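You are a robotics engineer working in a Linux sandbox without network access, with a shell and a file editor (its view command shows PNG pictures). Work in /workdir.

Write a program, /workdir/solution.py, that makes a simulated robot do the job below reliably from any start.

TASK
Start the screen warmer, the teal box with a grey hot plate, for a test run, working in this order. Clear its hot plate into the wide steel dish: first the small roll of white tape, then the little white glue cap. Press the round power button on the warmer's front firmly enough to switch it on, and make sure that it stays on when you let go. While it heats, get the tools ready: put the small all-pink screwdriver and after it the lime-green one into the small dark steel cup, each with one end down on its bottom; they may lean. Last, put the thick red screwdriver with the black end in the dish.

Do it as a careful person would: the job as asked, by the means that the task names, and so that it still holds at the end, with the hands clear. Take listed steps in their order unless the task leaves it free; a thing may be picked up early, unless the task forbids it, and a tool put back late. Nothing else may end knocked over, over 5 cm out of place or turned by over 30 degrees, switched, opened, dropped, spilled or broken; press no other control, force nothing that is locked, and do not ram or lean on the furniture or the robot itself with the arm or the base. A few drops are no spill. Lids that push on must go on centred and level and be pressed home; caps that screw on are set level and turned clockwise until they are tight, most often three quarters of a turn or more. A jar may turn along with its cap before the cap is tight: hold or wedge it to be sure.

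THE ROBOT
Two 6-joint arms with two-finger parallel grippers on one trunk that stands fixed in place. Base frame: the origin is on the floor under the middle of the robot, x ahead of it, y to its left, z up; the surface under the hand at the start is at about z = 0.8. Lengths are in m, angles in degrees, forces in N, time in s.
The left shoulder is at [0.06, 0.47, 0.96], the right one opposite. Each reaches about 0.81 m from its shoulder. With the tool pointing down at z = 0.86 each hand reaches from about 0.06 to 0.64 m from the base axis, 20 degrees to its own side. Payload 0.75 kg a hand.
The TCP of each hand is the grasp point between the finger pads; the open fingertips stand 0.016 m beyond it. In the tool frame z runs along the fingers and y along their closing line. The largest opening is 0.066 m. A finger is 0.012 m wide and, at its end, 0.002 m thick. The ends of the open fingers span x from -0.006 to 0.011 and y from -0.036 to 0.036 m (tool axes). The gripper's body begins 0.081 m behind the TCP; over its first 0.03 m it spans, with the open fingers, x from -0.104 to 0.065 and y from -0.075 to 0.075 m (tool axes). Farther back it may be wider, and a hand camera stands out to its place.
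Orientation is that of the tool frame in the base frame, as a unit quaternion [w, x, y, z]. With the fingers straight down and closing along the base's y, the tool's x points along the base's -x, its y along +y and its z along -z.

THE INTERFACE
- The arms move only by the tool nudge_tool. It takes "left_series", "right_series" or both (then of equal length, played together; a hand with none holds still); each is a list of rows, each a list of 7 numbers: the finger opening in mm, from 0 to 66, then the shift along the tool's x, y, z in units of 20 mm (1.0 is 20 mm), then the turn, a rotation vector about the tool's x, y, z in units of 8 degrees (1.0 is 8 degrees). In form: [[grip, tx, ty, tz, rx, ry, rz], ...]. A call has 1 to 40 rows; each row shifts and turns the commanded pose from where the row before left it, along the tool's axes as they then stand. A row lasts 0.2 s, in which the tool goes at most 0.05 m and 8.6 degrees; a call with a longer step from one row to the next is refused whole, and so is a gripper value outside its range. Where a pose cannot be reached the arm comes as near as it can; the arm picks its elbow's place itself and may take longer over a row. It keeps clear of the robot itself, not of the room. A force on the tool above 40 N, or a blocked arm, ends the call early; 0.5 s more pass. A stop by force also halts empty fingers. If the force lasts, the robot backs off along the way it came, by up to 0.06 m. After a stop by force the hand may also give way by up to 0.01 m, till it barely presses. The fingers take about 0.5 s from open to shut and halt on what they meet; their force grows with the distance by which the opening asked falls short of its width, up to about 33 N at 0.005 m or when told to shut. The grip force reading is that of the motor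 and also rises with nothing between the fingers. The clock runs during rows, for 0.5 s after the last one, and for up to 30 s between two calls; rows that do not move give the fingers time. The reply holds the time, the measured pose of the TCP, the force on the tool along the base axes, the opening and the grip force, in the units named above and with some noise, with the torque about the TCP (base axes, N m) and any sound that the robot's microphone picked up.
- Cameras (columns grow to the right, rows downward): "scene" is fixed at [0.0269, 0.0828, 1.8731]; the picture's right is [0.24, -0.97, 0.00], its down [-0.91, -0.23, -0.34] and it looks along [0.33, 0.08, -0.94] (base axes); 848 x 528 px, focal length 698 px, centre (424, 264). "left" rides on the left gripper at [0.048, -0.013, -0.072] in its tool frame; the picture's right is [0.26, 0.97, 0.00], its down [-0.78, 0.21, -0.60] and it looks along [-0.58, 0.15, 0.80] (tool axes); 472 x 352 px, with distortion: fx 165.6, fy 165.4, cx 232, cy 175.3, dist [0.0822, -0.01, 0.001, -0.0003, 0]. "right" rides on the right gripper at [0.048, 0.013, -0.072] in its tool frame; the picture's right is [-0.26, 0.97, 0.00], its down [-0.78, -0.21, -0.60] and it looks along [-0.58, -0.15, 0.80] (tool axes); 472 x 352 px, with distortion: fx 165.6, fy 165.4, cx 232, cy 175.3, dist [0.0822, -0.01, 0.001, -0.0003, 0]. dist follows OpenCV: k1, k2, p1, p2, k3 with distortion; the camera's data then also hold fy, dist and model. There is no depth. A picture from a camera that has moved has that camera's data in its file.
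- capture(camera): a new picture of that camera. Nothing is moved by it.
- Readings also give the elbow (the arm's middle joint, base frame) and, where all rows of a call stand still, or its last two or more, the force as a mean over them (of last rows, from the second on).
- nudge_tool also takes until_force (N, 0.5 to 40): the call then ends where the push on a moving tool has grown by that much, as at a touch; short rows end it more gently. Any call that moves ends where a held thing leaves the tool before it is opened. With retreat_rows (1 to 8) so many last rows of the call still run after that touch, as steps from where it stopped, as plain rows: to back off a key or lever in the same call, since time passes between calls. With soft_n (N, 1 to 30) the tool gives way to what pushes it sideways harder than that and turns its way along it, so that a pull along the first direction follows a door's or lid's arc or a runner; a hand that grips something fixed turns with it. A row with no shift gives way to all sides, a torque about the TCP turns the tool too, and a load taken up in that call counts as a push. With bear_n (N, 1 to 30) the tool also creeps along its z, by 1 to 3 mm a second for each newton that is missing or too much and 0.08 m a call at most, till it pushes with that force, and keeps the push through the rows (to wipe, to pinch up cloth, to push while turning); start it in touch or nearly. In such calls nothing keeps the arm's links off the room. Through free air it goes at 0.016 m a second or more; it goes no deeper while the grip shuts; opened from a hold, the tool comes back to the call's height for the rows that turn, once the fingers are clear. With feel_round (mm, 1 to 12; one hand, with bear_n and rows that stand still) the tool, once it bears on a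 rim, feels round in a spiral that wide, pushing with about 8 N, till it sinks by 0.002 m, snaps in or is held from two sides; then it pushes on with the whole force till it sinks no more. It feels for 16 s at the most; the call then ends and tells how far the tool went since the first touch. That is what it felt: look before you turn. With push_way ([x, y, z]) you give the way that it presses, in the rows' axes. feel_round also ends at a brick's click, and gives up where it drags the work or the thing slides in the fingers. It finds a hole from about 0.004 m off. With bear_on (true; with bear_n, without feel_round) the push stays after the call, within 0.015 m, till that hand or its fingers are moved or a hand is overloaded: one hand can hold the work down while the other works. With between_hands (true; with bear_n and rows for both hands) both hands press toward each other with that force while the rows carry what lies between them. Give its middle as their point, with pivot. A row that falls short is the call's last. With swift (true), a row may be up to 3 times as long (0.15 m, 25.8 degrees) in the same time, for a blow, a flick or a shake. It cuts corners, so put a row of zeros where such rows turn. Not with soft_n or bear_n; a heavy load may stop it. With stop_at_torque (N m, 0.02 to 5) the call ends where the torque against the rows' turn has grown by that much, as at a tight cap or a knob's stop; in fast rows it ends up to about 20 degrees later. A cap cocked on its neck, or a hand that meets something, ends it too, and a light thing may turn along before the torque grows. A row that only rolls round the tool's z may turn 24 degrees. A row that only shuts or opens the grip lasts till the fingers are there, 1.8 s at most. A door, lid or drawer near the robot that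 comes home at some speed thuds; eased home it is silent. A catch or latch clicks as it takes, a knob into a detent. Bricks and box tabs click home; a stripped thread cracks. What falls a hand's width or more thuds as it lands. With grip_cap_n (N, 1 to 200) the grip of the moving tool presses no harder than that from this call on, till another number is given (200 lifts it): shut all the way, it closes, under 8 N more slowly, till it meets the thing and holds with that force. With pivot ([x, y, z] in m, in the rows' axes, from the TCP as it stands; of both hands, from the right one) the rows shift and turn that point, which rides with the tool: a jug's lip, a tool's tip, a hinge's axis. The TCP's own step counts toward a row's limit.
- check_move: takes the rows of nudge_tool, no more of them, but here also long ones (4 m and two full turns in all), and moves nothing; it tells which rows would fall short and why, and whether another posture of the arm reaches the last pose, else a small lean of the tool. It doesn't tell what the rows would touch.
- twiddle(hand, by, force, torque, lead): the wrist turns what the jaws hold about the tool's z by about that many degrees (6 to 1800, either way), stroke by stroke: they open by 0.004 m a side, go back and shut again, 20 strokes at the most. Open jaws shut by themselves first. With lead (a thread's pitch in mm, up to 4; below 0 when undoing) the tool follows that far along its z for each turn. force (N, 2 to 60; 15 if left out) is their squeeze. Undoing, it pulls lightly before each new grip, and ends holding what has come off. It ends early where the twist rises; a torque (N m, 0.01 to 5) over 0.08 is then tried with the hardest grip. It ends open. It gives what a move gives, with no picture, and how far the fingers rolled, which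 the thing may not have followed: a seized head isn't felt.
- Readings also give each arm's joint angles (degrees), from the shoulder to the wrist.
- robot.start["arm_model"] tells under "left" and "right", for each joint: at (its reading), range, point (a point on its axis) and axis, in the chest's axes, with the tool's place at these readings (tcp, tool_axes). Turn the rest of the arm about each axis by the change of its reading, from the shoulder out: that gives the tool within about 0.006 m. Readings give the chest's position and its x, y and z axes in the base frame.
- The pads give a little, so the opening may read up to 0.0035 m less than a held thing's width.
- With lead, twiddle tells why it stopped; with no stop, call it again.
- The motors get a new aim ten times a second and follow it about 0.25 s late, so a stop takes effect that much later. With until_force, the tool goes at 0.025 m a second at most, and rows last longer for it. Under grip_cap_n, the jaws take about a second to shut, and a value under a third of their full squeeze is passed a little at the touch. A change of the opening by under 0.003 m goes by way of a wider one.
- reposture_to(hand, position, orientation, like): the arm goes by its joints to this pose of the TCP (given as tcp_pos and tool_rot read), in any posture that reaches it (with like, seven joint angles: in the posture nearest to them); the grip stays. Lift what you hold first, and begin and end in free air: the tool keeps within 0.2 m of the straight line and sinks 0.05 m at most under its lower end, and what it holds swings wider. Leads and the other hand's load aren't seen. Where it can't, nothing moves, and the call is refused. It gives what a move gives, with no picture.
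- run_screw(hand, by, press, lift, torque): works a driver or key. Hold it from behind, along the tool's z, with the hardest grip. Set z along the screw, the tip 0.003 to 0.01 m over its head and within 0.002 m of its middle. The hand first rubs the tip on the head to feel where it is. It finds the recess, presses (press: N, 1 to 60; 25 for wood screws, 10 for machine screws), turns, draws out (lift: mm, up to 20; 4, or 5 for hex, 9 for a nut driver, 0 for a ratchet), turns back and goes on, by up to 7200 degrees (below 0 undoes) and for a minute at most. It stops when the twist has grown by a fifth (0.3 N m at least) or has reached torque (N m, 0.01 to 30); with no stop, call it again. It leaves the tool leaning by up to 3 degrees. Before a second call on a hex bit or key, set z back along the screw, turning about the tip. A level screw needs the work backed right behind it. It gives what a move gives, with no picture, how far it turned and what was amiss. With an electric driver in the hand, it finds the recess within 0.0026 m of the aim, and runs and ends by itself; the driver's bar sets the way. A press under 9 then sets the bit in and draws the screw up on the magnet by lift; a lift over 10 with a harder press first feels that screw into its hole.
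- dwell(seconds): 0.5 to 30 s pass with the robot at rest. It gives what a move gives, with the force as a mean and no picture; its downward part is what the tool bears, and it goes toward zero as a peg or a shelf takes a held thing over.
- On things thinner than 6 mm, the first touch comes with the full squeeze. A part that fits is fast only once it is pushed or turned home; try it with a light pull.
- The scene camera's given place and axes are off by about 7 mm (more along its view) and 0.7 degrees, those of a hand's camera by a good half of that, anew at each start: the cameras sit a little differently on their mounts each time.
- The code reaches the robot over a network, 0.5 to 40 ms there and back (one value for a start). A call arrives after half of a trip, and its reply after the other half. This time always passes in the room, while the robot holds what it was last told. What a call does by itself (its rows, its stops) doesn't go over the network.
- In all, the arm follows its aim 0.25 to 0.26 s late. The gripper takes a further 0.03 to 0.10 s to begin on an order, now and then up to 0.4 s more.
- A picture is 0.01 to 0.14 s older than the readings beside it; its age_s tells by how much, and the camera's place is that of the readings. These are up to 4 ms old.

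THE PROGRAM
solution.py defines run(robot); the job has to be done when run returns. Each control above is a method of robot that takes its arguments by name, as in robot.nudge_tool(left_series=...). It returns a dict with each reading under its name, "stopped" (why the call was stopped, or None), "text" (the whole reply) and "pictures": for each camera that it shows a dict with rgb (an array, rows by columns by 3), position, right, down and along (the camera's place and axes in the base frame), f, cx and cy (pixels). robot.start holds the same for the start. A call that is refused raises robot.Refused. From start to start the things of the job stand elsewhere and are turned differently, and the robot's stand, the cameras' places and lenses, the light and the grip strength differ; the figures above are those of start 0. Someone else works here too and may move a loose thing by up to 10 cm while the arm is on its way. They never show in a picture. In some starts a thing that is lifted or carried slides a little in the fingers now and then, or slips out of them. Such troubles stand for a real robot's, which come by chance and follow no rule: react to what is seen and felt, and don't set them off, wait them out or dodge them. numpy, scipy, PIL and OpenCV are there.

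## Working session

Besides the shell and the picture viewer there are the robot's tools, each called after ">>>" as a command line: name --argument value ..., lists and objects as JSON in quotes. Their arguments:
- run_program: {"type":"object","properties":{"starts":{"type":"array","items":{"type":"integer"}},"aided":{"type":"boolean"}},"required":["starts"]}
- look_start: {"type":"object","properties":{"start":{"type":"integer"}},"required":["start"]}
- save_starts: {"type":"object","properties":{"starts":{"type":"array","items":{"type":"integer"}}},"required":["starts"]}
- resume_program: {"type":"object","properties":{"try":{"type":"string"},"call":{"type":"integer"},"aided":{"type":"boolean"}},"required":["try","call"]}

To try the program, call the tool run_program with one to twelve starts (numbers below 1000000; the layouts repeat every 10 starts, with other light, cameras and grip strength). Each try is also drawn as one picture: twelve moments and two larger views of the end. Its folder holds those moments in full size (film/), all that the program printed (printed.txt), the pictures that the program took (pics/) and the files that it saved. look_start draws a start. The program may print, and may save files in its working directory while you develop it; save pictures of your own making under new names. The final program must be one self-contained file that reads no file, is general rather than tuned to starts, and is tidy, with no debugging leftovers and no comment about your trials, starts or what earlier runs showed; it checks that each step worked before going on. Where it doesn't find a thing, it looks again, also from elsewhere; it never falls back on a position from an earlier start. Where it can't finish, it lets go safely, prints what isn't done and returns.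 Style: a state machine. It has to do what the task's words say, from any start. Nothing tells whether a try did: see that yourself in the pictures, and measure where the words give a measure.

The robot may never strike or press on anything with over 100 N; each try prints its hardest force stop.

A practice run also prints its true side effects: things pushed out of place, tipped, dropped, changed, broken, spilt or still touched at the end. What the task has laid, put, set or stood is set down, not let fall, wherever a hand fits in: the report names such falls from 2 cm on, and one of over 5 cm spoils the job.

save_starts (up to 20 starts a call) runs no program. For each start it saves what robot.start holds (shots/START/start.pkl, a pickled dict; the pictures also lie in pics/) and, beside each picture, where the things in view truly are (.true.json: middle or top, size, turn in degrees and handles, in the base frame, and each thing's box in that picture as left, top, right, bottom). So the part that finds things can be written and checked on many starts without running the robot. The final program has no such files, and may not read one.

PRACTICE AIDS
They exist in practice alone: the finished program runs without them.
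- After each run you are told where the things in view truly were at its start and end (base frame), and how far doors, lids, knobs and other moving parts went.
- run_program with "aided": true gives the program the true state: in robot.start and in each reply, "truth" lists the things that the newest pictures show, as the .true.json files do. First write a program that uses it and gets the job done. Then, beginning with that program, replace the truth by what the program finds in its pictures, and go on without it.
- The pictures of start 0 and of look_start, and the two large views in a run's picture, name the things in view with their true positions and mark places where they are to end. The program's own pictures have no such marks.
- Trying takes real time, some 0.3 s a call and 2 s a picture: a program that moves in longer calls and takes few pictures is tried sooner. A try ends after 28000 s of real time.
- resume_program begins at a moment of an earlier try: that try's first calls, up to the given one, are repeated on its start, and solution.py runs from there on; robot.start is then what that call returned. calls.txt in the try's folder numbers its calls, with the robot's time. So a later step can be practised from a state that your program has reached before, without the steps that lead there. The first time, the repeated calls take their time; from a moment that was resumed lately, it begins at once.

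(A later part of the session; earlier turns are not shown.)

```bash
cd /workdir && cat dev/src/05*.py dev/src/06*.py
```

```text
# -------------------------------------------------------------------------------- arms


def joint_path(waypoints, count):
    """Joint angles along straight lines between the waypoints, so many to each line."""
    lines = [np.linspace(a, b, count + 1)[1:] for a, b in zip(waypoints, waypoints[1:])]
    return np.vstack([waypoints[0], *lines])


class Rig:
    """The robot as a whole: its newest readings, its calibration, arms and cameras."""

    def __init__(self, robot):
        self.robot = robot
        self.readings = robot.start
        start = robot.start
        chest = make_pose(start["chest position"], np.transpose(start["chest axes"]))
        chains = {side: Chain(start["arm_model"][side], chest) for side in SIDES}
        self.calibration = Calibration(chains)
        self.arms = {side: Arm(self, side, chains[side]) for side in SIDES}

    def pause(self, seconds):
        self.readings = self.robot.dwell(seconds=seconds)

    def look(self, camera):
        """A new view in which the robot's own parts are masked."""
        view = View(camera, self.robot.capture(camera=camera)["pictures"][camera])
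        if camera in SIDES:
            view.joints = self.arms[camera].read_joints()
        view.pose = self.calibration.camera_pose(view)
        for side, arm in self.arms.items():
            if camera in (side, "scene"):
                for corners in arm.pieces(whole=camera == "scene"):
                    view.hide(corners, margin=3)
        return view


class Arm:
    """One arm. Poses and joint angles are true ones, unless their name says "read".

    Friction lets each joint trail its command within some play; the shoulder's grows with
    the lever that the arm's weight has. The lag is how far each is reckoned to trail now.
    """

    PLAY = np.array([0.08, 0.3, 0.37, 0.07, 0.15, 0.17]) * DEG
    PLAY_PER_LEVER = np.array([0, 3.0, 0, 0, 0, 0]) * DEG

    def __init__(self, rig, side, chain):
        self.rig = rig
        self.side = side
        self.chain = chain
        self.outward = 1 if side == "left" else -1
        self.grip = FULL_OPENING
        self.load = None
        self.aim = self.read_pose()
        self.lag = np.zeros(6)

    def reading(self, name):
        return np.asarray(self.rig.readings[f"{self.side}_{name}"], float)

    def read_joints(self):
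        return self.chain.angles(self.reading("joint angles"))

    def read_pose(self):
        axes = Rotation.from_quat(np.roll(self.reading("tool_rot"), -1)).as_matrix()
        return make_pose(self.reading("tcp_pos"), axes)

    @property
    def offsets(self):
        return self.rig.calibration.offsets(self.side)

    @property
    def joints(self):
        return self.read_joints() + self.offsets

    @property
    def pose(self):
        return self.rig.calibration.correction(self.side, self.read_joints()) @ self.read_pose()

    @property
    def opening(self):
        return float(self.reading("opening"))

    def holds(self):
        return self.opening > 2.5 * MM

    def station(self, swing, radius, height, turn, tilt):
        """A pose given about the shoulder, with its angles in degrees.

        Swing and turn count toward the arm's own side, the height from the table.
        """
        azimuth = swing * self.outward * DEG
        position = self.chain.shoulder + radius * level(azimuth)
        position[2] = NOMINAL_TABLE_Z + height
        return make_pose(position, tool_axes(azimuth + turn * self.outward * DEG, tilt * DEG))

    def pieces(self, whole):
        """Convex bodies that cover the fingers or the whole arm."""
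        hand = finger_pieces(self.opening) + [box_corners(box) for box in HAND_BOXES if whole]
        pieces = [carry(self.pose, corners) for corners in hand]
        if whole:
            joints = self.chain.frames(self.joints)[2][[1, 2, 4]]
            cube = box_corners([(-0.04, 0.04)] * 3)
            pieces += [np.vstack([a + cube, b + cube]) for a, b in zip(joints, joints[1:])]
        return pieces

    def play(self, joints):
        """The least and the most by which the joints can trail their commands while at rest."""
        lever = np.linalg.norm(self.chain.reach(self.chain.forward(joints))[:2])
        return -self.PLAY - lever * self.PLAY_PER_LEVER, self.PLAY

    def send(self, aims, **options):
        """Leads the commanded pose through these poses, one row each."""
        for first in range(0, len(aims), 40):
            poses = np.array([self.aim, *aims[first : first + 40]])
            steps = np.linalg.inv(poses[:-1]) @ poses[1:]
            grips = np.full(len(steps), self.grip / MM)
            turns = rotation_vector(steps[:, :3, :3]) / (8 * DEG)
            rows = np.column_stack([grips, steps[:, :3, 3] / 0.02, turns]).tolist()
            reply = self.rig.robot.nudge_tool(**{f"{self.side}_series": rows}, **options)
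            self.rig.readings = reply
            if reply["stopped"]:
                self.aim, self.lag = self.read_pose(), np.zeros(6)
                raise Setback(f"the {self.side} arm {reply['stopped']}")
            self.aim = poses[-1]

    def lead(self, path, lags):
        """Moves the joints along the path, with commands that are ahead of it by the lags."""
        aim = self.chain.inverse(self.aim)
        commands = aim + (path - self.chain.inverse(self.pose)) + (np.array(lags) - self.lag)
        aims = []
        for ends in zip([aim, *commands], commands):
            rows = self.rows_needed(difference(*self.chain.forward(np.array(ends))), 0.23)
            aims += list(self.chain.forward(joint_path(ends, int(rows) + 1)[1:]))
        self.send(aims + aims[-1:])
        self.lag = lags[-1]

    def follow(self, path):
        """Moves through these sets of joint angles, taking up a joint's play where it turns."""
        lags = [self.lag]
        for last, joints in zip([self.chain.inverse(self.pose), *path], path):
            lags.append(np.clip(lags[-1] + 20 * (joints - last), *self.play(joints)))
        self.lead(path, lags[1:])

    def set_grip(self, opening, **options):
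        """Opens or shuts the fingers, with the joints eased so that they don't creep."""
        joints = self.chain.inverse(self.pose)
        self.lead(joints[None], [np.mean(self.play(joints), axis=0)])
        self.grip = float(np.clip(opening, 0, FULL_OPENING))
        self.send([self.aim] * 3, **options)

    @staticmethod
    def pace(rows):
        """The shares of a move at which its rows end, so that it starts and ends gently."""
        count = max(int(np.ceil(rows)), 1)
        steps = np.r_[0.3, 0.65, np.ones(count - 1), 0.65, 0.3] if count > 2 else np.ones(count)
        return np.cumsum(steps) / steps.sum()

    @staticmethod
    def rows_needed(change, speed):
        distance, angle = np.linalg.norm(np.reshape(change, (2, 3)), axis=1)
        return max(distance / speed, angle / min(speed / 0.33, 40 * DEG)) / ROW_TIME

    def swing(self, waypoints, speed=0.2):
        """Moves through these sets of joint angles, turning all joints evenly between."""
        path = joint_path([self.chain.inverse(self.pose), *waypoints], 30)
        poses = self.chain.forward(path)
        rows = [self.rows_needed(difference(b, a), speed) for a, b in zip(poses, poses[1:])]
        rows = np.maximum(rows, np.abs(np.diff(path, axis=0))[:, :3].max(axis=1) / (5 * DEG))
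        rows = np.cumsum([0.0, *rows])
        ends = self.pace(rows[-1]) * rows[-1]
        self.follow(np.transpose([np.interp(ends, rows, angles) for angles in path.T]))

    def slide(self, change, speed=0.05):
        """Shifts and turns the hand evenly, the TCP in a straight line."""
        shares = self.pace(self.rows_needed(change, speed))
        self.follow(self.chain.inverse(nudged(self.pose, shares[:, None] * change)))

    def shift(self, way, speed=0.05):
        self.slide(np.r_[way, 0, 0, 0], speed)

    def rise(self, height):
        """Lifts the hand without stretching the arm any further."""
        pose, bend = self.pose, min(self.chain.bend(self.joints), EASY_BEND)
        self.slide(difference(self.chain.drawn_in(shifted(pose, height * UP), bend), pose))

    def steer(self, pose, speed=0.05, tries=3):
        """Moves straight to the pose and corrects what it misses; gives the distance left.

        The corrections are short, so the soft joints press only lightly on what is in the way.
        """
        for most in [np.inf] + [5 * MM] * (tries - 1):
            error = difference(pose, self.pose)
            distance, angle = np.linalg.norm(error.reshape(2, 3), axis=1)
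            if distance < 2 * MM and angle < 1.2 * DEG:
                break
            self.slide(error * min(1, most / max(distance, MM)), speed)
            dbg('  step', difference(pose, self.pose)[:3] / MM, self.reading('force'))
        return np.linalg.norm(difference(pose, self.pose)[:3])


# ------------------------------------------------------------------------------ shapes

# Ranges of hue (degrees), saturation and value.
COLOURS = {
    "lime": ((58, 105), (0.3, 2), (0.15, 2)),
    "orange": ((0, 28), (0.62, 2), (0.2, 2)),
    "red": ((-15, 18), (0.52, 2), (0.15, 2)),
    "pink": ((-32, 8), (0.2, 0.62), (0.3, 2)),
    "teal": ((172, 215), (0.3, 2), (0.08, 0.55)),
    "white": ((-360, 360), (-1, 0.22), (0.42, 2)),
    "black": ((-360, 360), (-1, 2), (-1, 0.12)),
}


def circle(radius, spacing):
    """Evenly spread outward directions for points on a circle."""
    count = int(np.clip(2 * np.pi * radius / spacing, 8, 64))
    return level(np.arange(count) * 2 * np.pi / count)


def along(start, end, spacing):
    """The middles of equal pieces of a stretch."""
    count = max(int(round(abs(end - start) / spacing)), 1)
    return start + (np.arange(count) + 0.5) * (end - start) / count


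def box_distance(excess):
    """Signed distance from a box, given by how far a point lies beyond each pair of faces."""
    return np.linalg.norm(np.maximum(excess, 0), axis=-1) + np.minimum(excess.max(axis=-1), 0)


class Shape:
    """How a thing looks: marks where pictures of it show an edge or a colour.

    A mark holds a point, a direction or weight, and the normals of the two faces of which
    one has to be turned to the camera. The origin is the thing's middle. The x axis of a
    round thing is turned to each camera, so that its outline stays at the same marks.
    """

    round = True
    slender = False
    colour = None
    probe = np.zeros(3)

    def __init__(self, name, least_merit, radius, length):
        self.name = name
        self.least_merit = least_merit
        self.radius = radius
        self.length = length
        self.marks = {}
        ring = radius * circle(radius, 30 * MM)
        self.hull = np.concatenate([ring - length / 2 * UP, ring + length / 2 * UP])

    def depth_below(self, lean):
        return self.length / 2

    def mark(self, cue, points, values, normal, other_normal=None):
        columns = (points, values, normal, normal if other_normal is None else other_normal)
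        marks = np.stack(np.broadcast_arrays(*columns), axis=-2).reshape(-1, 4, 3)
        self.marks[cue] = np.concatenate([self.marks.get(cue, marks[:0]), marks])

    def mark_ring(self, height, radius, outward, facing):
        """A circular edge between a wall that faces out (1) or in (-1) and an end face."""
        out = circle(radius, 3 * MM)
        points = radius * out + height * UP
        self.mark("edge", points, np.cross(UP, out), outward * out, facing * UP)


class Solid(Shape):
    """A solid of revolution, from its sections: (length in mm, radius in mm, colour)."""

    def __init__(self, name, least_merit, colour, sections):
        lengths, radii, colours = zip(*sections)
        super().__init__(name, least_merit, max(radii) * MM, sum(lengths) * MM)
        self.colour = colour
        self.slender = self.length > 6 * self.radius
        self.radii = np.array(radii) * MM
        self.ends = np.cumsum((0,) + lengths) * MM - self.length / 2
        middles = (self.ends[:-1] + self.ends[1:]) / 2
        self.balance = np.average(middles, weights=self.radii**2 * lengths)
        front, side = np.eye(3)[:2]
        for start, end, radius, tint in zip(self.ends, self.ends[1:], self.radii, colours):
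            if radius > 2 * MM:
                outline = along(start, end, 3 * MM)[:, None, None] * UP
                self.mark("edge", outline + [radius * side, -radius * side], UP, front)
            if tint:
                middle = along(start, end, 4 * MM)[:, None, None] * UP
                inside = radius * level(np.array([-40, 0, 40]) * DEG)
                self.mark(tint, middle + inside, 1.0, front)
                if tint != "white":
                    beside = (radius + 4 * MM) * side
                    self.mark(tint, middle + [beside, -beside], -1.5, front)
        around = np.r_[0, self.radii, 0]
        for height, below, above in zip(self.ends, around, around[1:]):
            if abs(below - above) > 1.6 * MM:
                self.mark_ring(height, max(below, above), 1, np.sign(below - above))
        self.skin = np.concatenate([
            radius * circle(radius, 7 * MM) + height * UP
            for start, end, radius in zip(self.ends, self.ends[1:], self.radii)
            for height in np.linspace(start, end, int((end - start) / (8 * MM)) + 2)
        ])

    def radius_at(self, height):
        return self.radii[np.searchsorted(self.ends[1:-1], height)]

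    def depth_below(self, lean):
        """How far the lowest point lies under the middle when the axis leans so."""
        lean = np.asarray(lean)[..., None]
        ends = np.maximum(-self.ends[:-1] * np.cos(lean), -self.ends[1:] * np.cos(lean))
        return np.max(ends + self.radii * np.abs(np.sin(lean)), axis=-1)

    def distance(self, points):
        """How far points, given in the thing's own frame, are from it."""
        height = points[..., 2]
        across = np.hypot(points[..., 0], points[..., 1]) - self.radius_at(height)
        return box_distance(np.stack([across, np.abs(height) - self.length / 2], axis=-1))


class Roll(Solid):
    """A white roll, whose upper rim gleams."""

    def __init__(self, name, least_merit, height, radius, bore):
        super().__init__(name, least_merit, "white", [(height, radius, None)])
        rim, out = (radius + bore) / 2 * MM, circle(self.radius, 4 * MM)
        self.probe = rim * np.eye(3)[1]
        for end in (-1, 1):
            face = end * self.length / 2 * UP
            self.mark_ring(face[2], bore * MM, 0, end)
            self.mark("gleam", face + rim * out, 1.0, end * UP)
            self.mark("gleam", face + (rim - 5 * MM) * out, -0.5, end * UP)
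            self.mark("gleam", face + (rim + 5 * MM) * out, -0.5, end * UP)


class Cap(Solid):
    """A white cone on a flange, whose narrow end gleams."""

    def __init__(self, name, least_merit, height, flange, foot, top):
        super().__init__(name, least_merit, "white", [(height, flange, None)])
        self.marks = {}
        self.probe = self.length / 2 * UP
        front, side = np.eye(3)[:2]
        for way in (side, -side):
            low, high = foot * MM * way - self.probe + 3 * MM * UP, top * MM * way + self.probe
            self.mark("edge", np.linspace(low, high, 9)[1:], unit(high - low), front)
        out = circle(top * MM, 1.5 * MM)
        self.mark("edge", top * MM * out + self.probe, np.cross(UP, out), out, UP)
        self.mark("gleam", 0.5 * top * MM * out + self.probe, 1.0, UP, front)
        self.mark("gleam", 2.5 * top * MM * out + self.probe, -1.5, UP, front)
        out = circle(self.radius, 3 * MM)
        for rise in (0, 3 * MM):
            ring = (flange - 0.6) * MM * out - self.probe + rise * UP
            self.mark("edge", ring, np.cross(UP, out), out + rise / MM * 0.2 * UP)


class Vessel(Shape):
    """A round, open vessel with a sloping wall; the measures are in mm.

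    The leans, in degrees, are those at which a screwdriver may rest in it.
    """

    WALL = 1.5 * MM

    def __init__(self, name, least_merit, height, rim, floor_height, floor, leans):
        super().__init__(name, least_merit, rim * MM, height * MM)
        self.leans = np.array(leans) * DEG
        self.floor_radius = floor * MM
        self.floor = floor_height * MM - self.length / 2
        self.mark_ring(self.length / 2, self.radius, 0, 1)
        out = circle(self.floor_radius, 3 * MM)
        wall = (self.radius - self.floor_radius) * UP - (self.length / 2 - self.floor) * out
        self.mark("edge", self.floor_radius * out + self.floor * UP, np.cross(UP, out), wall)

    def near_wall(self, pose, camera):
        """Convex pieces of the part of the wall that hides the inside from the camera."""
        out = level(np.arange(25) * 15 * DEG)
        rim = carry(pose, self.radius * out + self.length / 2 * UP)
        foot = carry(pose, self.floor_radius * out - self.length / 2 * UP)
        outside = np.cross(np.diff(rim, axis=0), (rim - foot)[1:])
        hiding = np.flatnonzero(np.sum(outside * (camera - rim[1:]), axis=1) > 0)
        return [np.vstack([rim[i : i + 2], foot[i : i + 2]]) for i in hiding]

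    def distance(self, points):
        """How far points, given in the vessel's own frame, are from its wall."""
        outward = np.hypot(points[..., 0], points[..., 1]) - self.floor_radius
        upward = points[..., 2] - self.floor
        flare, rise = self.radius - self.WALL - self.floor_radius, self.length / 2 - self.floor
        share = np.clip((outward * flare + upward * rise) / (flare**2 + rise**2), -0.2, 1)
        return np.hypot(outward - share * flare, upward - share * rise) - self.WALL

    def room_inside(self, points):
        """Like distance, but negative for points that are outside and below the rim."""
        upward = (points[..., 2] - self.floor) / (self.length / 2 - self.floor)
        wall = self.floor_radius + upward * (self.radius - self.floor_radius)
        outside = (np.hypot(points[..., 0], points[..., 1]) > wall) & (upward < 1)
        return np.where(outside, -1, 1) * self.distance(points) - 2 * self.WALL * outside


class Warmer(Shape):
    """A teal box under a grey plate. Its x axis points out of a long side."""

    round = False
    colour = "white"
    BODY = np.array([75, 110, 42]) * MM
    PLATE = np.array([70, 104, 42]) * MM
    probe = BODY * UP

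    def __init__(self, name, least_merit):
        super().__init__(name, least_merit, np.hypot(*self.BODY[:2]), 2 * self.BODY[2])
        self.floor = self.BODY[2]
        self.hull = box_corners(np.outer(self.BODY, (-1, 1)))
        for out in level(np.arange(4) * np.pi / 2):
            side = np.cross(UP, out)
            reach = np.abs(side) @ self.PLATE - 8 * MM
            line = along(-reach, reach, 8 * MM)[:, None] * side
            edge = line + (out + UP) * self.PLATE
            self.mark("edge", edge, side, UP)
            self.mark("white", edge - 8 * MM * out, 1.0, UP)
            self.mark("white", edge + 5 * MM * out, -1.0, UP)
            for height in (-25 * MM, 25 * MM):
                self.mark("teal", line[::2] + out * self.BODY + height * UP, 1.0, out - 0.2 * UP)

    def distance(self, points):
        return box_distance(np.abs(points) - self.BODY)


class Button(Shape):
    """A black disc in a grey bezel on a teal wall.

    Its z axis points out of the wall and its x axis down; the display lies to its left.
    """

    STANDOFF = 5 * MM
    DISPLAY = np.column_stack(grid(np.arange(-7, 4), np.arange(-73, -36), -5)) * MM

    def __init__(self, name, least_merit):
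        super().__init__(name, least_merit, 8.5 * MM, 0.0)
        self.mark_ring(0.0, 6.5 * MM, 0, 1)
        self.mark_ring(-2 * MM, self.radius, 0, 1)
        out = circle(self.radius, 4 * MM)
        self.mark("teal", 14 * MM * out - 4 * MM * UP, 1.0, UP)
        self.mark("teal", 6 * MM * out, -1.0, UP)


WARMER = Warmer("screen warmer", 0.45)
BUTTON = Button("power button", 0.5)
DISH = Vessel("steel dish", 0.3, height=42, rim=75.5, floor_height=14, floor=63, leans=(72, 80, 88))
CUP = Vessel("steel cup", 0.29, height=52, rim=32.5, floor_height=4, floor=24.5, leans=(15, 30, 45))
TAPE = Roll("tape roll", 0.35, height=14, radius=16.5, bore=14)
CAP = Cap("glue cap", 0.35, height=22, flange=6.3, foot=4.9, top=2.9)
# The screwdrivers' sections run from the tip to the rear end.
PINK = Solid("pink screwdriver", 0.38, "pink", [
    (11, 1, None), (9, 2.5, None), (15, 3.5, "pink"), (15, 6.3, "pink"), (22, 5, "pink"),
    (15, 6.3, "pink"), (19, 4.7, "pink"), (10, 8, "pink"),
])
GREEN = Solid("lime-green screwdriver", 0.36, "lime", [
    (18, 1, None), (10, 4.5, None), (43, 6.5, "lime"), (32, 5.3, "lime"), (9, 10.5, "orange"),
])
RED = Solid("red screwdriver", 0.28, "red", [
    (19, 1, None), (17, 4, None), (5, 8, "white"), (83, 8, "red"), (3, 8, "white"),
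    (8, 9, "black"),
])
```

```bash
cd /workdir && cat dev/src/07*.py
```

```text
# -------------------------------------------------------------------------- perception


@functools.lru_cache(maxsize=120)
def cue_image(view, cue, blur):
    """A view's edges, as doubled angles with a length up to 1, or its likeness to a colour."""
    if blur:
        image = cv2.GaussianBlur(cue_image(view, cue, 0), None, blur)
        return image * np.float32(np.hypot(1, blur / 2)) if cue == "edge" else image
    image = cv2.GaussianBlur(view.rgb.astype(np.float32) / 255, None, 0.6)
    if cue == "edge":
        image = np.sqrt(image + 0.02)
        dx, dy = (cv2.Sobel(image, -1, *order, scale=1 / 8) for order in ((1, 0), (0, 1)))
        xx, yy, xy = (np.mean(p, axis=2) * view.clear for p in (dx * dx, dy * dy, dx * dy))
        scale = 0.6 * (xx + yy) + cv2.GaussianBlur(xx + yy, None, 2) + 0.004**2
        return cv2.GaussianBlur(np.dstack([yy - xx, -2 * xy]) / scale[..., None], None, 0.5)
    if cue == "gleam":
        grey = cv2.cvtColor(image, cv2.COLOR_RGB2GRAY)
        around = cv2.resize(ndimage.percentile_filter(grey[1::3, 1::3], 78, 11), grey.shape[::-1])
        return cue_image(view, "white", 0) * np.clip((grey / (around + 0.01) - 1) / 0.1, 0, 1)
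    hsv = cv2.split(cv2.cvtColor(image, cv2.COLOR_RGB2HSV))
    hsv = (np.where(hsv[0] > 270, hsv[0] - 360, hsv[0]), *hsv[1:])
    likeness = view.clear
    for values, (low, high), softness in zip(hsv, COLOURS[cue], (10, 0.15, 0.1)):
        inside = np.minimum(values - low, high - values) / softness
        likeness = likeness * np.clip(inside + 0.5, 0, 1)
    return likeness


def evidence(shape, poses, view, blur):
    """For each pose: the agreement of edges and of colours, and the share of each in view."""
    camera = np.einsum("ni,nij->nj", view.position - poses[:, :3, 3], poses[:, :3, :3])
    if shape.round:
        spin = rotation(heading_of(camera)[:, None] * UP)
        poses = make_pose(poses[:, :3, 3], poses[:, :3, :3] @ spin)
        camera = np.einsum("ni,nij->nj", camera, spin)
    blur = blur / np.median(view.pixel_size(poses[:, :3, 3]))
    blur = 0 if blur < 0.7 else min(2 ** round(np.log2(blur)), 8)
    sums = np.zeros((3, 2, len(poses)))
    for cue, marks in shape.marks.items():
        points, values, *normals = marks.transpose(1, 0, 2)
        facing = np.maximum(*(camera @ n.T - np.sum(n * points, axis=1) for n in normals)) > 0
        pixels = view.project(carry(poses, points))
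        seen = facing * lookup(view.clear, pixels)
        found = lookup(cue_image(view, cue, blur), pixels)
        if cue == "edge":
            run = view.project(carry(poses, points + 0.5 * MM * values)) - pixels
            x, y = run[..., 0], run[..., 1]
            found = (found[..., 0] * (x * x - y * y) + found[..., 1] * 2 * x * y)
            found, weight = found / (x * x + y * y + 1e-9), np.ones(len(points))
        else:
            found, weight = found * values[:, 0], np.maximum(values[:, 0], 0)
        sums[:, int(cue != "edge")] += np.sum(found * seen, 1), seen @ weight, facing @ weight
    return sums[:2] / np.maximum(sums[2], 1)


def weigh(shape, poses, views, blur=0.0):
    """The evidence of all views together; nearer views count for more."""
    total = np.zeros((2, 2, len(poses)))
    for view in views:
        pixels = view.project(poses[:, :3, 3])
        margin = max(shape.radius, shape.length / 2) / view.pixel_size(poses[:, :3, 3])
        size = np.array(view.clear.shape[::-1]) / 2
        shown = np.flatnonzero(np.max(np.abs(pixels - size) - size, axis=1) < margin.clip(0, 200))
        for first in range(0, len(shown), 2000):
            some = shown[first : first + 2000]
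            weight = MM / np.maximum(view.pixel_size(poses[some, :3, 3]), 0.7 * MM)
            total[..., some] += evidence(shape, poses[some], view, blur) * weight
    return total


def merit(shape, poses, views, blur=0.0):
    """The mean agreement, toned down where little of the thing is seen."""
    agreement, seen = weigh(shape, poses, views, blur)
    doubt = min(0.05 + 0.1 * len(views), 0.4)
    return np.sum(agreement / (seen + doubt), axis=0) / min(len(shape.marks), 2)


def refine(shape, pose, views, freedom, stiffness=0.004):
    """The pose near this one that fits the views best.

    Each row of the freedom is a change of pose of about the size that is to be expected.
    """
    shares, spread = np.zeros(len(freedom)), 1.0
    for blur in (min(2.5 * MM, shape.radius / 4), 1.0 * MM, 0.0):
        def score(trials):
            poses = nudged(pose, trials @ freedom)
            return merit(shape, poses, views, blur) - stiffness * np.sum(trials**2, axis=1)

        shares, best = maximise(score, shares, spread, rounds=5, count=64)
        spread *= 0.45
    return nudged(pose, shares @ freedom), best


def resting(shape, places, heading, lean):
    """Poses in which the shape's lower end is at these places and just touches down."""
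    axes = axis_axes(heading, lean)
    middle = places + axes[..., 2] * np.sign(axes[..., 2:, 2].round(6)) * shape.length / 2
    middle[..., 2] = places[..., 2] + shape.depth_below(lean)
    return make_pose(middle, axes)


def showing_colour(shape, poses, views):
    """Those of the poses at which some view shows the shape's main colour."""
    if shape.colour is None:
        return poses
    points = carry(poses, shape.probe[None])[:, 0]
    likeness = [view.sample(cue_image(view, shape.colour, 1), points) for view in views]
    return poses[np.max(likeness, axis=0) > 0.3]


def best_match(shape, seeds, views, freedom, tries=4):
    """Refines the most promising seeds; gives the best pose and its merit."""
    if not len(seeds):
        return None, 0.0
    blur = 1.2 * MM if shape is CAP else max(2.5 * MM, shape.radius / 25)
    merits = merit(shape, seeds, views, blur)
    size = max(shape.length / 2, shape.radius)
    matches = []
    for _ in range(tries):
        seed = seeds[np.argmax(merits)]
        matches.append(refine(shape, seed, views, freedom(shape, seed)))
        apart = np.linalg.norm(seeds[:, :3, 3] - seed[:3, 3], axis=1) / size
        turned = np.linalg.norm(seeds[:, :3, 2] - seed[:3, 2], axis=1)
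        merits[apart + turned < 0.6] = -1
    return max(matches, key=lambda match: match[1])


def match_load(shape, tool, held, view):
    """The pose of a held thing, which may have slid and swivelled between the pads."""
    freedom = np.zeros((5, 6))
    freedom[:3, :3] = tool[:3, :3].T * [[4 * MM], [0.5 * MM], [3 * MM]]
    freedom[3:, 3:] = tool[:3, 1:3].T * [[6 * DEG], [1 * DEG]]
    expected = refine(shape, tool @ held, [view], freedom)
    slide, swivel = grid(span(0.3 * shape.length, 4 * MM), span(80 * DEG, 8 * DEG))
    swivel = rotation(swivel[:, None] * (0, 1, 0))
    seeds = tool @ make_pose(TIP - swivel @ TIP, swivel) @ held
    seeds = shifted(seeds, slide[:, None] * seeds[:, :3, 2])
    pose, quality = best_match(shape, seeds, [view], lambda *_: freedom, tries=2)
    return max(expected, (pose, quality - 0.08), key=lambda match: match[1])


class Bench:
    """Where the things were last seen, and what room they leave."""

    LOW, HIGH = np.array([0.15, -0.85]), np.array([0.85, 0.95])

    def __init__(self):
        self.table = NOMINAL_TABLE_Z
        self.poses = {}
        self.first_view = None

    def middle(self, shape):
        return self.poses[shape][:3, 3]

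    def local(self, shape, points):
        return (points - self.middle(shape)) @ self.poses[shape][:3, :3]

    def over(self, holder, points):
        """Tells which points are above the warmer or within a vessel's rim."""
        if holder not in self.poses:
            return np.zeros(points.shape[:-1], bool)
        flat = self.local(holder, points)[..., :2]
        if holder is WARMER:
            return np.all(np.abs(flat) < WARMER.PLATE[:2], axis=-1)
        return np.linalg.norm(flat, axis=-1) < holder.radius

    def holders(self):
        return [holder for holder in (WARMER, DISH, CUP) if holder in self.poses]

    def holder_at(self, place):
        """The warmer or vessel that a thing at this place rests in, or None for the table."""
        return next((holder for holder in self.holders() if self.over(holder, place)), None)

    def ground(self, points):
        """The height of what a thing would rest on at these places."""
        height = np.full(points.shape[:-1], self.table)
        for holder in self.holders():
            height[self.over(holder, points)] = self.middle(holder)[2] + holder.floor
        return height

    def distance(self, points, shapes):
        """For each set of points, its least distance from these shapes, up to 0.1 m."""
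        nearest = np.full(points.shape[:-2], 0.1)
        for shape in shapes:
            size = np.hypot(shape.radius, shape.length / 2)
            offset = points - self.middle(shape)
            near = np.einsum("...i,...i", offset, offset) < (size + 0.05) ** 2
            distance = np.full(near.shape, 0.1)
            distance[near] = shape.distance(self.local(shape, points[near]))
            nearest = np.minimum(nearest, distance.min(axis=-1))
        return nearest

    def seeds(self, shape, holder, upright, centre, reach):
        """Batches of poses in which the shape might rest there, near the centre if given."""
        step = 10 * MM if shape is WARMER else 2 * MM if shape is CAP else 4 * MM
        low, high = self.LOW, self.HIGH
        if centre is not None:
            low, high = centre[:2] - reach, centre[:2] + reach
        places = Sheet(low, high, self.table, step).points.reshape(-1, 3)
        if isinstance(shape, Solid):
            places[:, 2] = self.ground(places)
            places = places[self.over(holder, places) if holder else places[:, 2] == self.table]
        headings, leans = [0.0], [0.0]
        if shape is WARMER:
            headings = np.arange(90, 270, 6) * DEG
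        elif not upright:
            headings, leans = np.arange(0, 360, 10 if shape.slender else 24) * DEG, [90 * DEG]
            if shape.slender and isinstance(holder, Vessel):
                leans = [*holder.leans, *(np.pi - holder.leans)]
        for heading, lean in itertools.product(headings, leans):
            yield resting(shape, places, heading, lean)

    @staticmethod
    def freedom(shape, pose, flat=False):
        """The ways in which a resting thing may differ from the pose that stands for it."""
        shift, turn = np.eye(6)[:3], np.eye(6)[3:]
        leaning = lean_of(pose) > 5 * DEG
        changes = [3 * MM * shift[0], 3 * MM * shift[1]]
        if leaning or shape is WARMER:
            changes.append((4 if shape is WARMER or shape.slender else 12) * DEG * turn[2])
        if not flat:
            changes.append(2.5 * MM * shift[2])
        if leaning and not flat:
            changes.append(4 * DEG * unit(np.cross(UP, pose[:3, 2])) @ turn)
        return np.array(changes)

    def unhidden(self, shape, holder, views):
        """The views with those bodies masked that would hide the shape where it rests."""
        if holder is WARMER or not isinstance(shape, Solid):
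            return views
        if holder:
            return [v.without(holder.near_wall(self.poses[holder], v.position)) for v in views]
        bodies = [carry(self.poses[other], other.hull) for other in self.holders()]
        return [view.without(bodies) for view in views]

    def newly_there(self, poses, views):
        """Drops the poses at which the scene camera sees no change since the start."""
        points = poses[:, :3, 3]
        for view in views:
            if view.camera == "scene":
                change = cv2.blur(cv2.absdiff(view.rgb, self.first_view.rgb), (3, 3)).max(axis=2)
                seen = view.sample(view.clear * self.first_view.clear, points) > 0.9
                return poses[~seen | (view.sample(change, points) > 20)]
        return poses

    def match_on(self, shape, holder, views, centre=None, reach=0.0):
        """The best pose of the shape on this ground, and its merit.

        A small thing on its side fits more by chance, and has to fit better for that.
        """
        clear, matches = self.unhidden(shape, holder, views), []
        small = shape in (TAPE, CAP)
        for upright in (True, False) if small else (not shape.slender,):
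            batches = self.seeds(shape, holder, upright, centre, reach)
            seeds = np.concatenate([showing_colour(shape, batch, clear) for batch in batches])
            if small and holder is None:
                seeds = self.newly_there(seeds, views)
            pose, quality = best_match(shape, seeds, clear, self.freedom)
            matches.append((pose, quality - 0.1 * (small and not upright)))
        dbg_match(shape, holder, matches, views)
        return max(matches, key=lambda match: match[1])

    def match(self, shape, views, centre=None, reach=0.13):
        """A pose of the shape that fits the views, or else the best there is, and its merit.

        A loose thing is looked for on the same ground as the centre first.
        """
        expected, others = None, []
        if isinstance(shape, Solid):
            expected = None if centre is None else self.holder_at(centre)
            others = [holder for holder in (None, *self.holders()) if holder is not expected]
        matches = [self.match_on(shape, expected, views, centre, reach)]
        if centre is None or matches[0][1] < shape.least_merit:
            matches += [self.match_on(shape, holder, views, centre, reach) for holder in others]
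        return max(matches, key=lambda match: match[1])

    def contents(self, holder):
        things = [shape for shape in self.poses if isinstance(shape, Solid)]
        return [thing for thing in things if self.holder_at(self.middle(thing)) is holder]

    def note(self, shape, pose, quality):
        """Takes the pose over if it is good enough; a vessel takes its contents along."""
        if quality < shape.least_merit:
            return False
        for thing in self.contents(shape):
            shift = (pose[:3, 3] - self.middle(shape)) * (1, 1, 0)
            self.poses[thing] = shifted(self.poses[thing], shift)
        self.poses[shape] = pose
        return True

    def update(self, shape, views, centre=None, reach=0.13):
        """Notes where the shape is if the views show it well enough; tells whether they do."""
        return self.note(shape, *self.match(shape, views, centre, reach))

    def follow(self, shape, views):
        """Brings the shape's place up to date; tells whether the views show it still there."""
        pose = self.poses[shape]
        views = self.unhidden(shape, self.holder_at(pose[:3, 3]), views)
        pose, quality = refine(shape, pose, views, self.freedom(shape, pose, flat=True))
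        dbg('follow', shape.name, round(quality, 2), (pose - self.poses[shape])[:3, 3] / MM, [v.index for v in views])
        _STASH.append((shape.name, pose, quality, [v.index for v in views]))
        return self.note(shape, pose, quality)

    def gone(self, shape, view):
        """Tells whether the view has the shape's place in plain sight, without the shape."""
        pose = self.poses[shape]
        view = self.unhidden(shape, self.holder_at(pose[:3, 3]), [view])[0]
        if evidence(shape, pose[None], view, 0)[1, 0, 0] < 0.6:
            return False
        quality = refine(shape, pose, [view], self.freedom(shape, pose, flat=True))[1]
        dbg('gone?', shape.name, round(quality, 2), view.index)
        return quality < 0.85 * shape.least_merit

    def rests_in(self, thing, vessel):
        """Tells whether the thing is within the vessel, with its lowest part on the bottom."""
        skin = self.local(vessel, carry(self.poses[thing], thing.skin))
        lowest = skin[np.argmin(skin[:, 2])]
        outward = np.hypot(*np.transpose([lowest, self.local(vessel, self.middle(thing))])[:2])
        return outward.max() < vessel.radius and lowest[2] < vessel.floor + 10 * MM

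    def match_button(self, views):
        """The button's pose on the warmer's front, and its merit."""
        warmer = self.poses[WARMER]
        places = np.column_stack(grid(
            WARMER.BODY[0] + Button.STANDOFF, span(0.1, 2 * MM), span(0.026, 2 * MM)
        ))
        seeds = warmer @ make_pose(places, axis_axes(0.0, 90 * DEG))
        freedom = np.hstack([seeds[0, :3, :3].T, np.zeros((3, 3))]) * [[2 * MM], [2 * MM], [MM]]
        return best_match(BUTTON, seeds, views, lambda *_: freedom)


def display_lit(button, view):
    """Tells whether bright digits show in the display that lies beside the button."""
    points = carry(button, Button.DISPLAY)
    seen = view.sample(view.clear, points) > 0.9
    if seen.mean() < 0.6:
        raise Setback("the warmer's display is hidden")
    brightness = view.sample(view.rgb, points)[seen].max(axis=1).astype(float)
    dbg('display', np.percentile(brightness, [10, 50, 90, 95]), view.index)
    dark, bright = np.percentile(brightness, (10, 90))
    return bright > dark + 70
```

```bash
cd /workdir && cat dev/src/08*.py
```

```text
# ---------------------------------------------------------------------------- planning

PAD_X = 3 * MM
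CLUTTER = 15 * MM
HIGH_LEVEL = 0.22
HOVER = 55 * MM
GRASP_GAP = 14 * MM
RELEASE_GAP = 8 * MM
MOST_COST = 6.0


@dataclass
class Load:
    """A thing in the fingers, its pose in the tool frame, and the tool's as it was taken."""

    shape: Solid
    pose: np.ndarray
    taken_at: np.ndarray
    setbacks: int = 0


def shortfall(room, wanted):
    """Zero with as much room as is wanted, one with none, and more beyond that."""
    return np.maximum(1 - room / wanted, 0) ** 2


def backed(pose, distance):
    """The tool's pose after drawing back along the fingers."""
    return shifted(pose, -distance * pose[..., :3, 2])


@functools.lru_cache(maxsize=32)
def hand_skin(opening):
    """Points on the fingertips, on the rest of the fingers, and on the hand's body."""
    heights, widths, thickness = (np.array(c)[::-1] for c in zip(*FINGER_SECTIONS))
    z = FINGERTIP - np.array([0, 4, 8, 13, 18, 23, 28, 34, 41, 48, 55, 62, 72, 84]) * MM
    low, high, thick = (np.interp(z, heights, v) for v in (*widths.T, thickness))
    fingers = np.concatenate([
        np.column_stack([low + share * (high - low), sign * (opening / 2 + out * thick), z])
        for share, out in ((0, 0), (1, 0), (0, 1), (0.5, 1), (1, 1))
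        for sign in (-1, 1)
    ])
    body = np.concatenate([
        box_corners([np.linspace(a, b, int((b - a) / gap) + 2) for a, b in box])
        for box, gap in zip(HAND_BOXES, (0.03, 0.015, 0.04, 0.1))
    ])
    tips = fingers[:, 2] > FINGERTIP - 10 * MM
    return fingers[tips], fingers[~tips], body


def grip_width(shape, height):
    """The widest that the thing is between pads that are set at this height on its axis."""
    return 2 * np.max(shape.radius_at(np.add.outer(height, span(4 * MM, 2 * MM))), axis=-1)


class Planner:
    """Finds poses and paths for one arm among the things on the bench."""

    def __init__(self, arm, bench):
        self.arm = arm
        self.chain = arm.chain
        self.bench = bench

    def others(self, *shapes):
        return [shape for shape in self.bench.poses if shape not in shapes]

    def reaches(self, shape):
        return np.linalg.norm((self.bench.middle(shape) - self.chain.shoulder)[:2]) < 0.76

    def strain(self, poses):
        """The cost of poses near the arm's limits, or with a hand that doesn't point down."""
        joints = self.chain.inverse(poses) - self.arm.offsets
        tilt = np.pi - lean_of(poses)
        cost = 2 * shortfall(self.chain.margin(joints) - 2 * DEG, 7 * DEG)
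        cost += 2 * shortfall(self.chain.bend(joints) - 20 * DEG, EASY_BEND - 20 * DEG)
        cost += shortfall(85 * DEG - tilt, 30 * DEG)
        return np.max(cost + 0.03 * (tilt**2 + 0.3 * joints[..., 3] ** 2), axis=-1)

    def room(self, poses, opening, without=None):
        """How much room the hand has at each pose; only the fingertips may near the ground."""
        bench, shapes = self.bench, self.others(without)
        tips, fingers, body = (carry(poses, skin) for skin in hand_skin(round(opening, 3)))
        return np.min([
            bench.distance(tips, self.others(without, WARMER)),
            np.min(tips[..., 2] - bench.ground(tips), axis=-1) * 3 + 8 * MM,
            bench.distance(fingers, shapes),
            bench.distance(body, shapes) - 4 * MM,
            body[..., 2].min(axis=-1) - bench.table - CLUTTER,
        ], axis=0)

    def crowding(self, poses, opening, without=None, wanted=9 * MM):
        return 2 * shortfall(self.room(poses, opening, without).min(axis=-1), wanted)

    def free_room(self, poses, opening):
        """How far the hand and its load are from the things and from the table's clutter."""
        arm = self.arm
        skin = list(hand_skin(round(opening, 3)))
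        if arm.load:
            skin.append(carry(arm.load.pose, arm.load.shape.skin))
        points = carry(poses, np.concatenate(skin))
        above = points[..., 2].min(axis=-1) - self.bench.table - CLUTTER
        return np.minimum(above, self.bench.distance(points, self.others()))

    @staticmethod
    def choose(rough, fine, bounds, start=None):
        """The values within the bounds at which both costs together are least, and that sum.

        The rough cost is cheap, and sifts many random trials before the fine one is taken.
        """
        low, high = np.transpose(bounds)

        def score(shares):
            values = low + np.clip(shares, 0, 1) * (high - low)
            outside = np.sum(np.abs(shares - np.clip(shares, 0, 1)), axis=1)
            return -(rough(values) + fine(values) + outside)

        shares = np.random.default_rng(0).random((500 * len(low) ** 2, len(low)))
        shares = shares[np.argsort(rough(low + shares * (high - low)))[: 100 * len(low)]]
        starts = list(shares[np.argsort(-score(shares))[: len(low)]])
        if start is not None:
            starts.append((start - low) / np.maximum(high - low, 1e-9))
        for spread, rounds, kept in ((0.07, 1, 3), (0.03, 2, 1)):
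            climbs = [maximise(score, s, spread, rounds * len(low), count=48) for s in starts]
            climbs.sort(key=lambda climb: -climb[1])
            starts = [shares for shares, _ in climbs[:kept]]
        shares, best = climbs[0]
        return low + np.clip(shares, 0, 1) * (high - low), -best

    def route(self, goal, high):
        """Sets of joint angles that lead up, across and down to the goal.

        A high route clears whatever may stand on the bench, a low one the known things.
        """
        ends = np.array([self.arm.pose, goal])
        first, last = self.arm.joints, self.chain.inverse(goal)
        bends = np.minimum(self.chain.bend(np.array([first, last])), EASY_BEND)
        lowest = ends[:, 2, 3].min()
        if high:
            lowest = self.bench.table + HIGH_LEVEL + FINGERTIP
        routes = []
        for height in lowest + np.array([0, 0.03, 0.06, 0.1, 0.15]):
            raised = shifted(ends, np.maximum(height - ends[:, 2:3, 3], 0) * UP)
            raised = self.chain.drawn_in(raised, bends)
            limits = self.chain.limits + np.outer((1, 0.5, 3, 1, 3, 1), (6 * DEG, -6 * DEG))
            waypoints = np.array([*np.clip(self.chain.inverse(raised), *limits.T), last])
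            poses = self.chain.forward(joint_path([first, *waypoints], 16))
            room = self.free_room(poses, self.arm.opening)
            # Close to either end, the route need not have more room than that end has.
            apart = np.linalg.norm(poses[:, None, :3, 3] - ends[:, :3, 3], axis=2)
            wanted = np.min(np.minimum(room[[0, -1]] - 3 * MM + 0.25 * apart, 0.035), axis=1)
            routes.append((min(np.min(room - wanted), 0), waypoints))
            if routes[-1][0] == 0:
                break
        spare, waypoints = max(routes, key=lambda route: route[0])
        if spare < -0.02:
            raise Setback(f"no clear way for the {self.arm.side} arm")
        return waypoints

    def viewpoint(self, target, distance, sight):
        """A pose from which the hand camera sees the target, about along this sight line."""
        camera = np.array([0.048, -0.013 * self.arm.outward, -0.072])
        # The line of sight passes the fingertips, and stays beside what they hold.
        ahead = unit([-0.2, (-0.3 if self.arm.load else 0.12) * self.arm.outward, 1])

        def poses(values):
            axes = tool_axes(values[:, 0], values[:, 1])
            offset = np.einsum("nij,nj->ni", axes, camera + values[:, 2:] * ahead)
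            return make_pose(target - offset, axes)

        def rough(values):
            pose = poses(values)
            askew = np.sum((pose[:, :3, :3] @ ahead - sight) ** 2, axis=1)
            return self.strain(pose[:, None]) + 2 * askew + (values[:, 2] / distance - 1) ** 2

        def fine(values):
            opening = self.arm.opening if self.arm.load else FULL_OPENING
            return 3 * shortfall(self.free_room(poses(values), opening), 0.025)

        bounds = [(-np.pi, np.pi), (-40 * DEG, 60 * DEG), (distance, distance + 0.15)]
        values, cost = self.choose(rough, fine, bounds)
        return poses(values[None])[0], cost

    def press(self, button):
        """A pose that has the shut fingertips on the button."""
        def poses(values):
            axes = tool_axes(heading_of(-button[:3, 2]) + values[:, 0], values[:, 1])
            pose = make_pose(button[:3, 3] - axes @ TIP, axes)
            return np.stack([shifted(pose, d * button[:3, 2]) for d in (0.0, 0.03)], axis=1)

        values, cost = self.choose(
            lambda values: self.strain(poses(values)) + values[:, 0] ** 2,
            lambda values: self.crowding(poses(values), 0.0, wanted=12 * MM),
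            np.array([(-30, 30), (35, 65)]) * DEG,
        )
        return poses(values[None])[0, 0], cost


class Transfer:
    """How an arm takes a thing and sets it into a vessel.

    A grasp is given by the pads' height on the thing's axis, the fingers' angle to that
    axis and their roll about it; with a flip the hand is turned half round. A placement
    is given by the place of the thing's lower end in the vessel, the heading and lean of
    its axis, and the hand's roll about it.
    """

    def __init__(self, planner, thing, vessel, flip):
        self.planner = planner
        self.bench = planner.bench
        self.thing = thing
        self.vessel = vessel
        self.flip = rotation(flip * np.pi * UP)
        self.grasp = self.placement = None
        self.upright = not thing.slender and lean_of(self.bench.poses[thing]) < 45 * DEG

    def grasp_bounds(self):
        heights = self.thing.balance + np.array([-0.18, 0.18]) * self.thing.length
        angles, rolls = ((0, 60), (-180, 180)) if self.upright else ((35, 145), (-40, 40))
        return np.array([heights, np.multiply(angles, DEG), np.multiply(rolls, DEG)])

    def placement_bounds(self):
        leans, rolls = ((0, 0), (0, 0)) if self.upright else ((90, 90), (-60, 60))
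        if self.thing.slender:
            leans = (10, 50) if self.vessel is CUP else (92, 115)
        floor = (-self.vessel.floor_radius, self.vessel.floor_radius)
        return np.vstack([floor, floor, np.array([(-180, 180), leans, rolls]) * DEG])

    def opening(self, gap):
        return float(grip_width(self.thing, self.thing.balance)) + gap

    def grasp_poses(self, grasps):
        """Tool poses that reach as far round the thing as the ground under it allows."""
        thing, pose = self.thing, self.bench.poses[self.thing]
        height, angle, roll = grasps.T
        axes = pose[:3, :3] @ tool_axes(roll, angle) @ self.flip
        tool = make_pose(carry(pose, height[:, None] * UP) - axes @ (PAD_X, 0, FINGERTIP), axes)
        tips = carry(tool, hand_skin(round(self.opening(GRASP_GAP), 3))[0])
        spare = tips[..., 2].min(axis=1) - carry(pose, thing.skin)[:, 2].min() - 2 * MM
        depth = np.minimum(spare / np.maximum(-axes[:, 2, 2], 0.3), min(thing.radius, 9 * MM))
        return backed(tool, -depth[:, None]), depth

    def grasp_pose(self):
        return self.grasp_poses(self.grasp[None])[0][0]

    def held(self, tools, grasps):
        """The thing's poses in the tool frame, rolled so that their y axes lie along the tool's."""
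        pose = self.bench.poses[self.thing] @ make_pose(np.zeros(3), rotation(grasps[:, 2:] * UP))
        return np.linalg.inv(tools) @ pose

    def placed(self, placements):
        """The thing's poses from where it is set down up to where it enters the vessel."""
        vessel, (heading, lean, roll) = self.vessel, placements[:, 2:].T
        floor = vessel.floor + 2 * MM
        offset = np.column_stack([placements[:, :2], np.full(len(placements), floor)])
        pose = resting(self.thing, self.bench.middle(vessel) + offset, heading, lean)
        pose = pose @ make_pose(np.zeros(3), rotation(roll[:, None] * UP))
        entry = (vessel.length / 2 - vessel.floor + 25 * MM) * UP
        if vessel is CUP:
            entry = entry - offset * (1, 1, 0)
        return np.stack([shifted(pose, s * entry) for s in (0, 0.25, 0.6, 1)], axis=1)

    def place_stops(self, placements, held):
        """The tool's poses from where it lets go up to the vessel's mouth, then two on its way out.

        The fingers leave the cup along their own line, lest they lift what stands in it.
        """
        tools = self.placed(placements) @ np.linalg.inv(held)[..., None, :, :]
        way_out = unit(UP * (1.0 if self.vessel is DISH else 0.15) - tools[:, :1, :3, 2])
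        return np.hstack([tools, *(shifted(tools[:, :1], d * way_out) for d in (0.025, 0.05))])

    def stops(self, held):
        return self.place_stops(self.placement[None], held)[0]

    def wall_room(self, points):
        return self.vessel.room_inside(self.bench.local(self.vessel, points)).min(axis=-1)

    def rough_placing(self, placements, held):
        thing, vessel = self.thing, self.vessel
        pose = self.placed(placements)[:, 0]
        spine = carry(pose, np.linspace(-0.5, 0.5, 12)[:, None] * thing.length * UP)
        cost = shortfall(self.wall_room(spine), 6 * MM) + 0.3 * placements[:, 4] ** 2
        cost += self.planner.strain(self.place_stops(placements, held)[:, [0, 3]])
        dish = self.bench.middle(DISH)
        if not thing.slender:
            # Small things keep to one half of the dish and leave the other to a long one.
            sideways = np.cross(UP, unit(dish - self.planner.chain.shoulder))
            return cost + 1.5 * shortfall(placements[:, :2] @ sideways[:2], thing.radius + 0.025)
        if vessel is CUP:
            # A lean to the front suits both arms, but must not bar the way to the dish.
            cost += 0.15 * (1 - np.cos(placements[:, 2]))
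            cost += shortfall(np.linalg.norm((spine[:, -1] - dish)[:, :2], axis=1) - 0.12, 0.1)
        else:
            cost += np.sum((pose[:, :2, 3] - dish[:2]) ** 2, axis=1) / 0.04**2
        # The lower the thing's weight is let go of, the less it has left to fall.
        rise = (pose[:, 2, 3] + thing.balance * pose[:, 2, 2]) - self.bench.middle(vessel)[2]
        return cost + 20 * (rise - vessel.floor - (0.05 if vessel is CUP else 0.02))

    def fine_placing(self, placements, held):
        bench, thing, vessel = self.bench, self.thing, self.vessel
        others = self.planner.others(thing, vessel)
        skin = carry(self.placed(placements), thing.skin)
        cost = 2 * shortfall(self.wall_room(skin[:, :3]).min(axis=1), 6 * MM)
        # Nothing else may be in its way, nor under it, where it could come to rest on it.
        floor = bench.middle(vessel)[2] + vessel.floor
        sunk = [skin[:, :1] - s * (skin[:, :1, :, 2:] - floor) * UP for s in (0.2, 0.4, 0.6, 0.8)]
        apart = bench.distance(np.concatenate([skin, *sunk], axis=1), others).min(axis=1)
        stops = self.place_stops(placements, held)
        cost += self.planner.crowding(stops, self.opening(RELEASE_GAP), thing)
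        return cost + 1.5 * shortfall(apart, 6 * MM)

    def plan(self):
        """Chooses the grasp and the placement together; gives their cost."""
        thing, planner = self.thing, self.planner

        def rough(values):
            tools, depth = self.grasp_poses(values[:, :3])
            cost = planner.strain(np.stack([tools, backed(tools, HOVER)], axis=1))
            cost += 2 * shortfall(depth, min(thing.radius, 7 * MM)) + 3 * tools[:, 2, 1] ** 2
            cost += 3 * ((values[:, 0] - thing.balance) / thing.length) ** 2
            return cost + self.rough_placing(values[:, 3:], self.held(tools, values[:, :3]))

        def fine(values):
            tools = self.grasp_poses(values[:, :3])[0]
            stops = np.stack([backed(tools, s * HOVER) for s in (0, 0.4, 1)], axis=1)
            cost = planner.crowding(stops, self.opening(GRASP_GAP), thing)
            return cost + self.fine_placing(values[:, 3:], self.held(tools, values[:, :3]))

        bounds = np.vstack([self.grasp_bounds(), self.placement_bounds()])
        values, cost = planner.choose(rough, fine, bounds)
        self.grasp, self.placement = values[:3], values[3:]
        return cost

    def replan(self, held):
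        """Chooses the placement anew for the thing as it sits in the hand; gives its cost."""
        self.placement, cost = self.planner.choose(
            lambda values: self.rough_placing(values, held),
            lambda values: self.fine_placing(values, held),
            self.placement_bounds(), start=self.placement,
        )
        return cost
```

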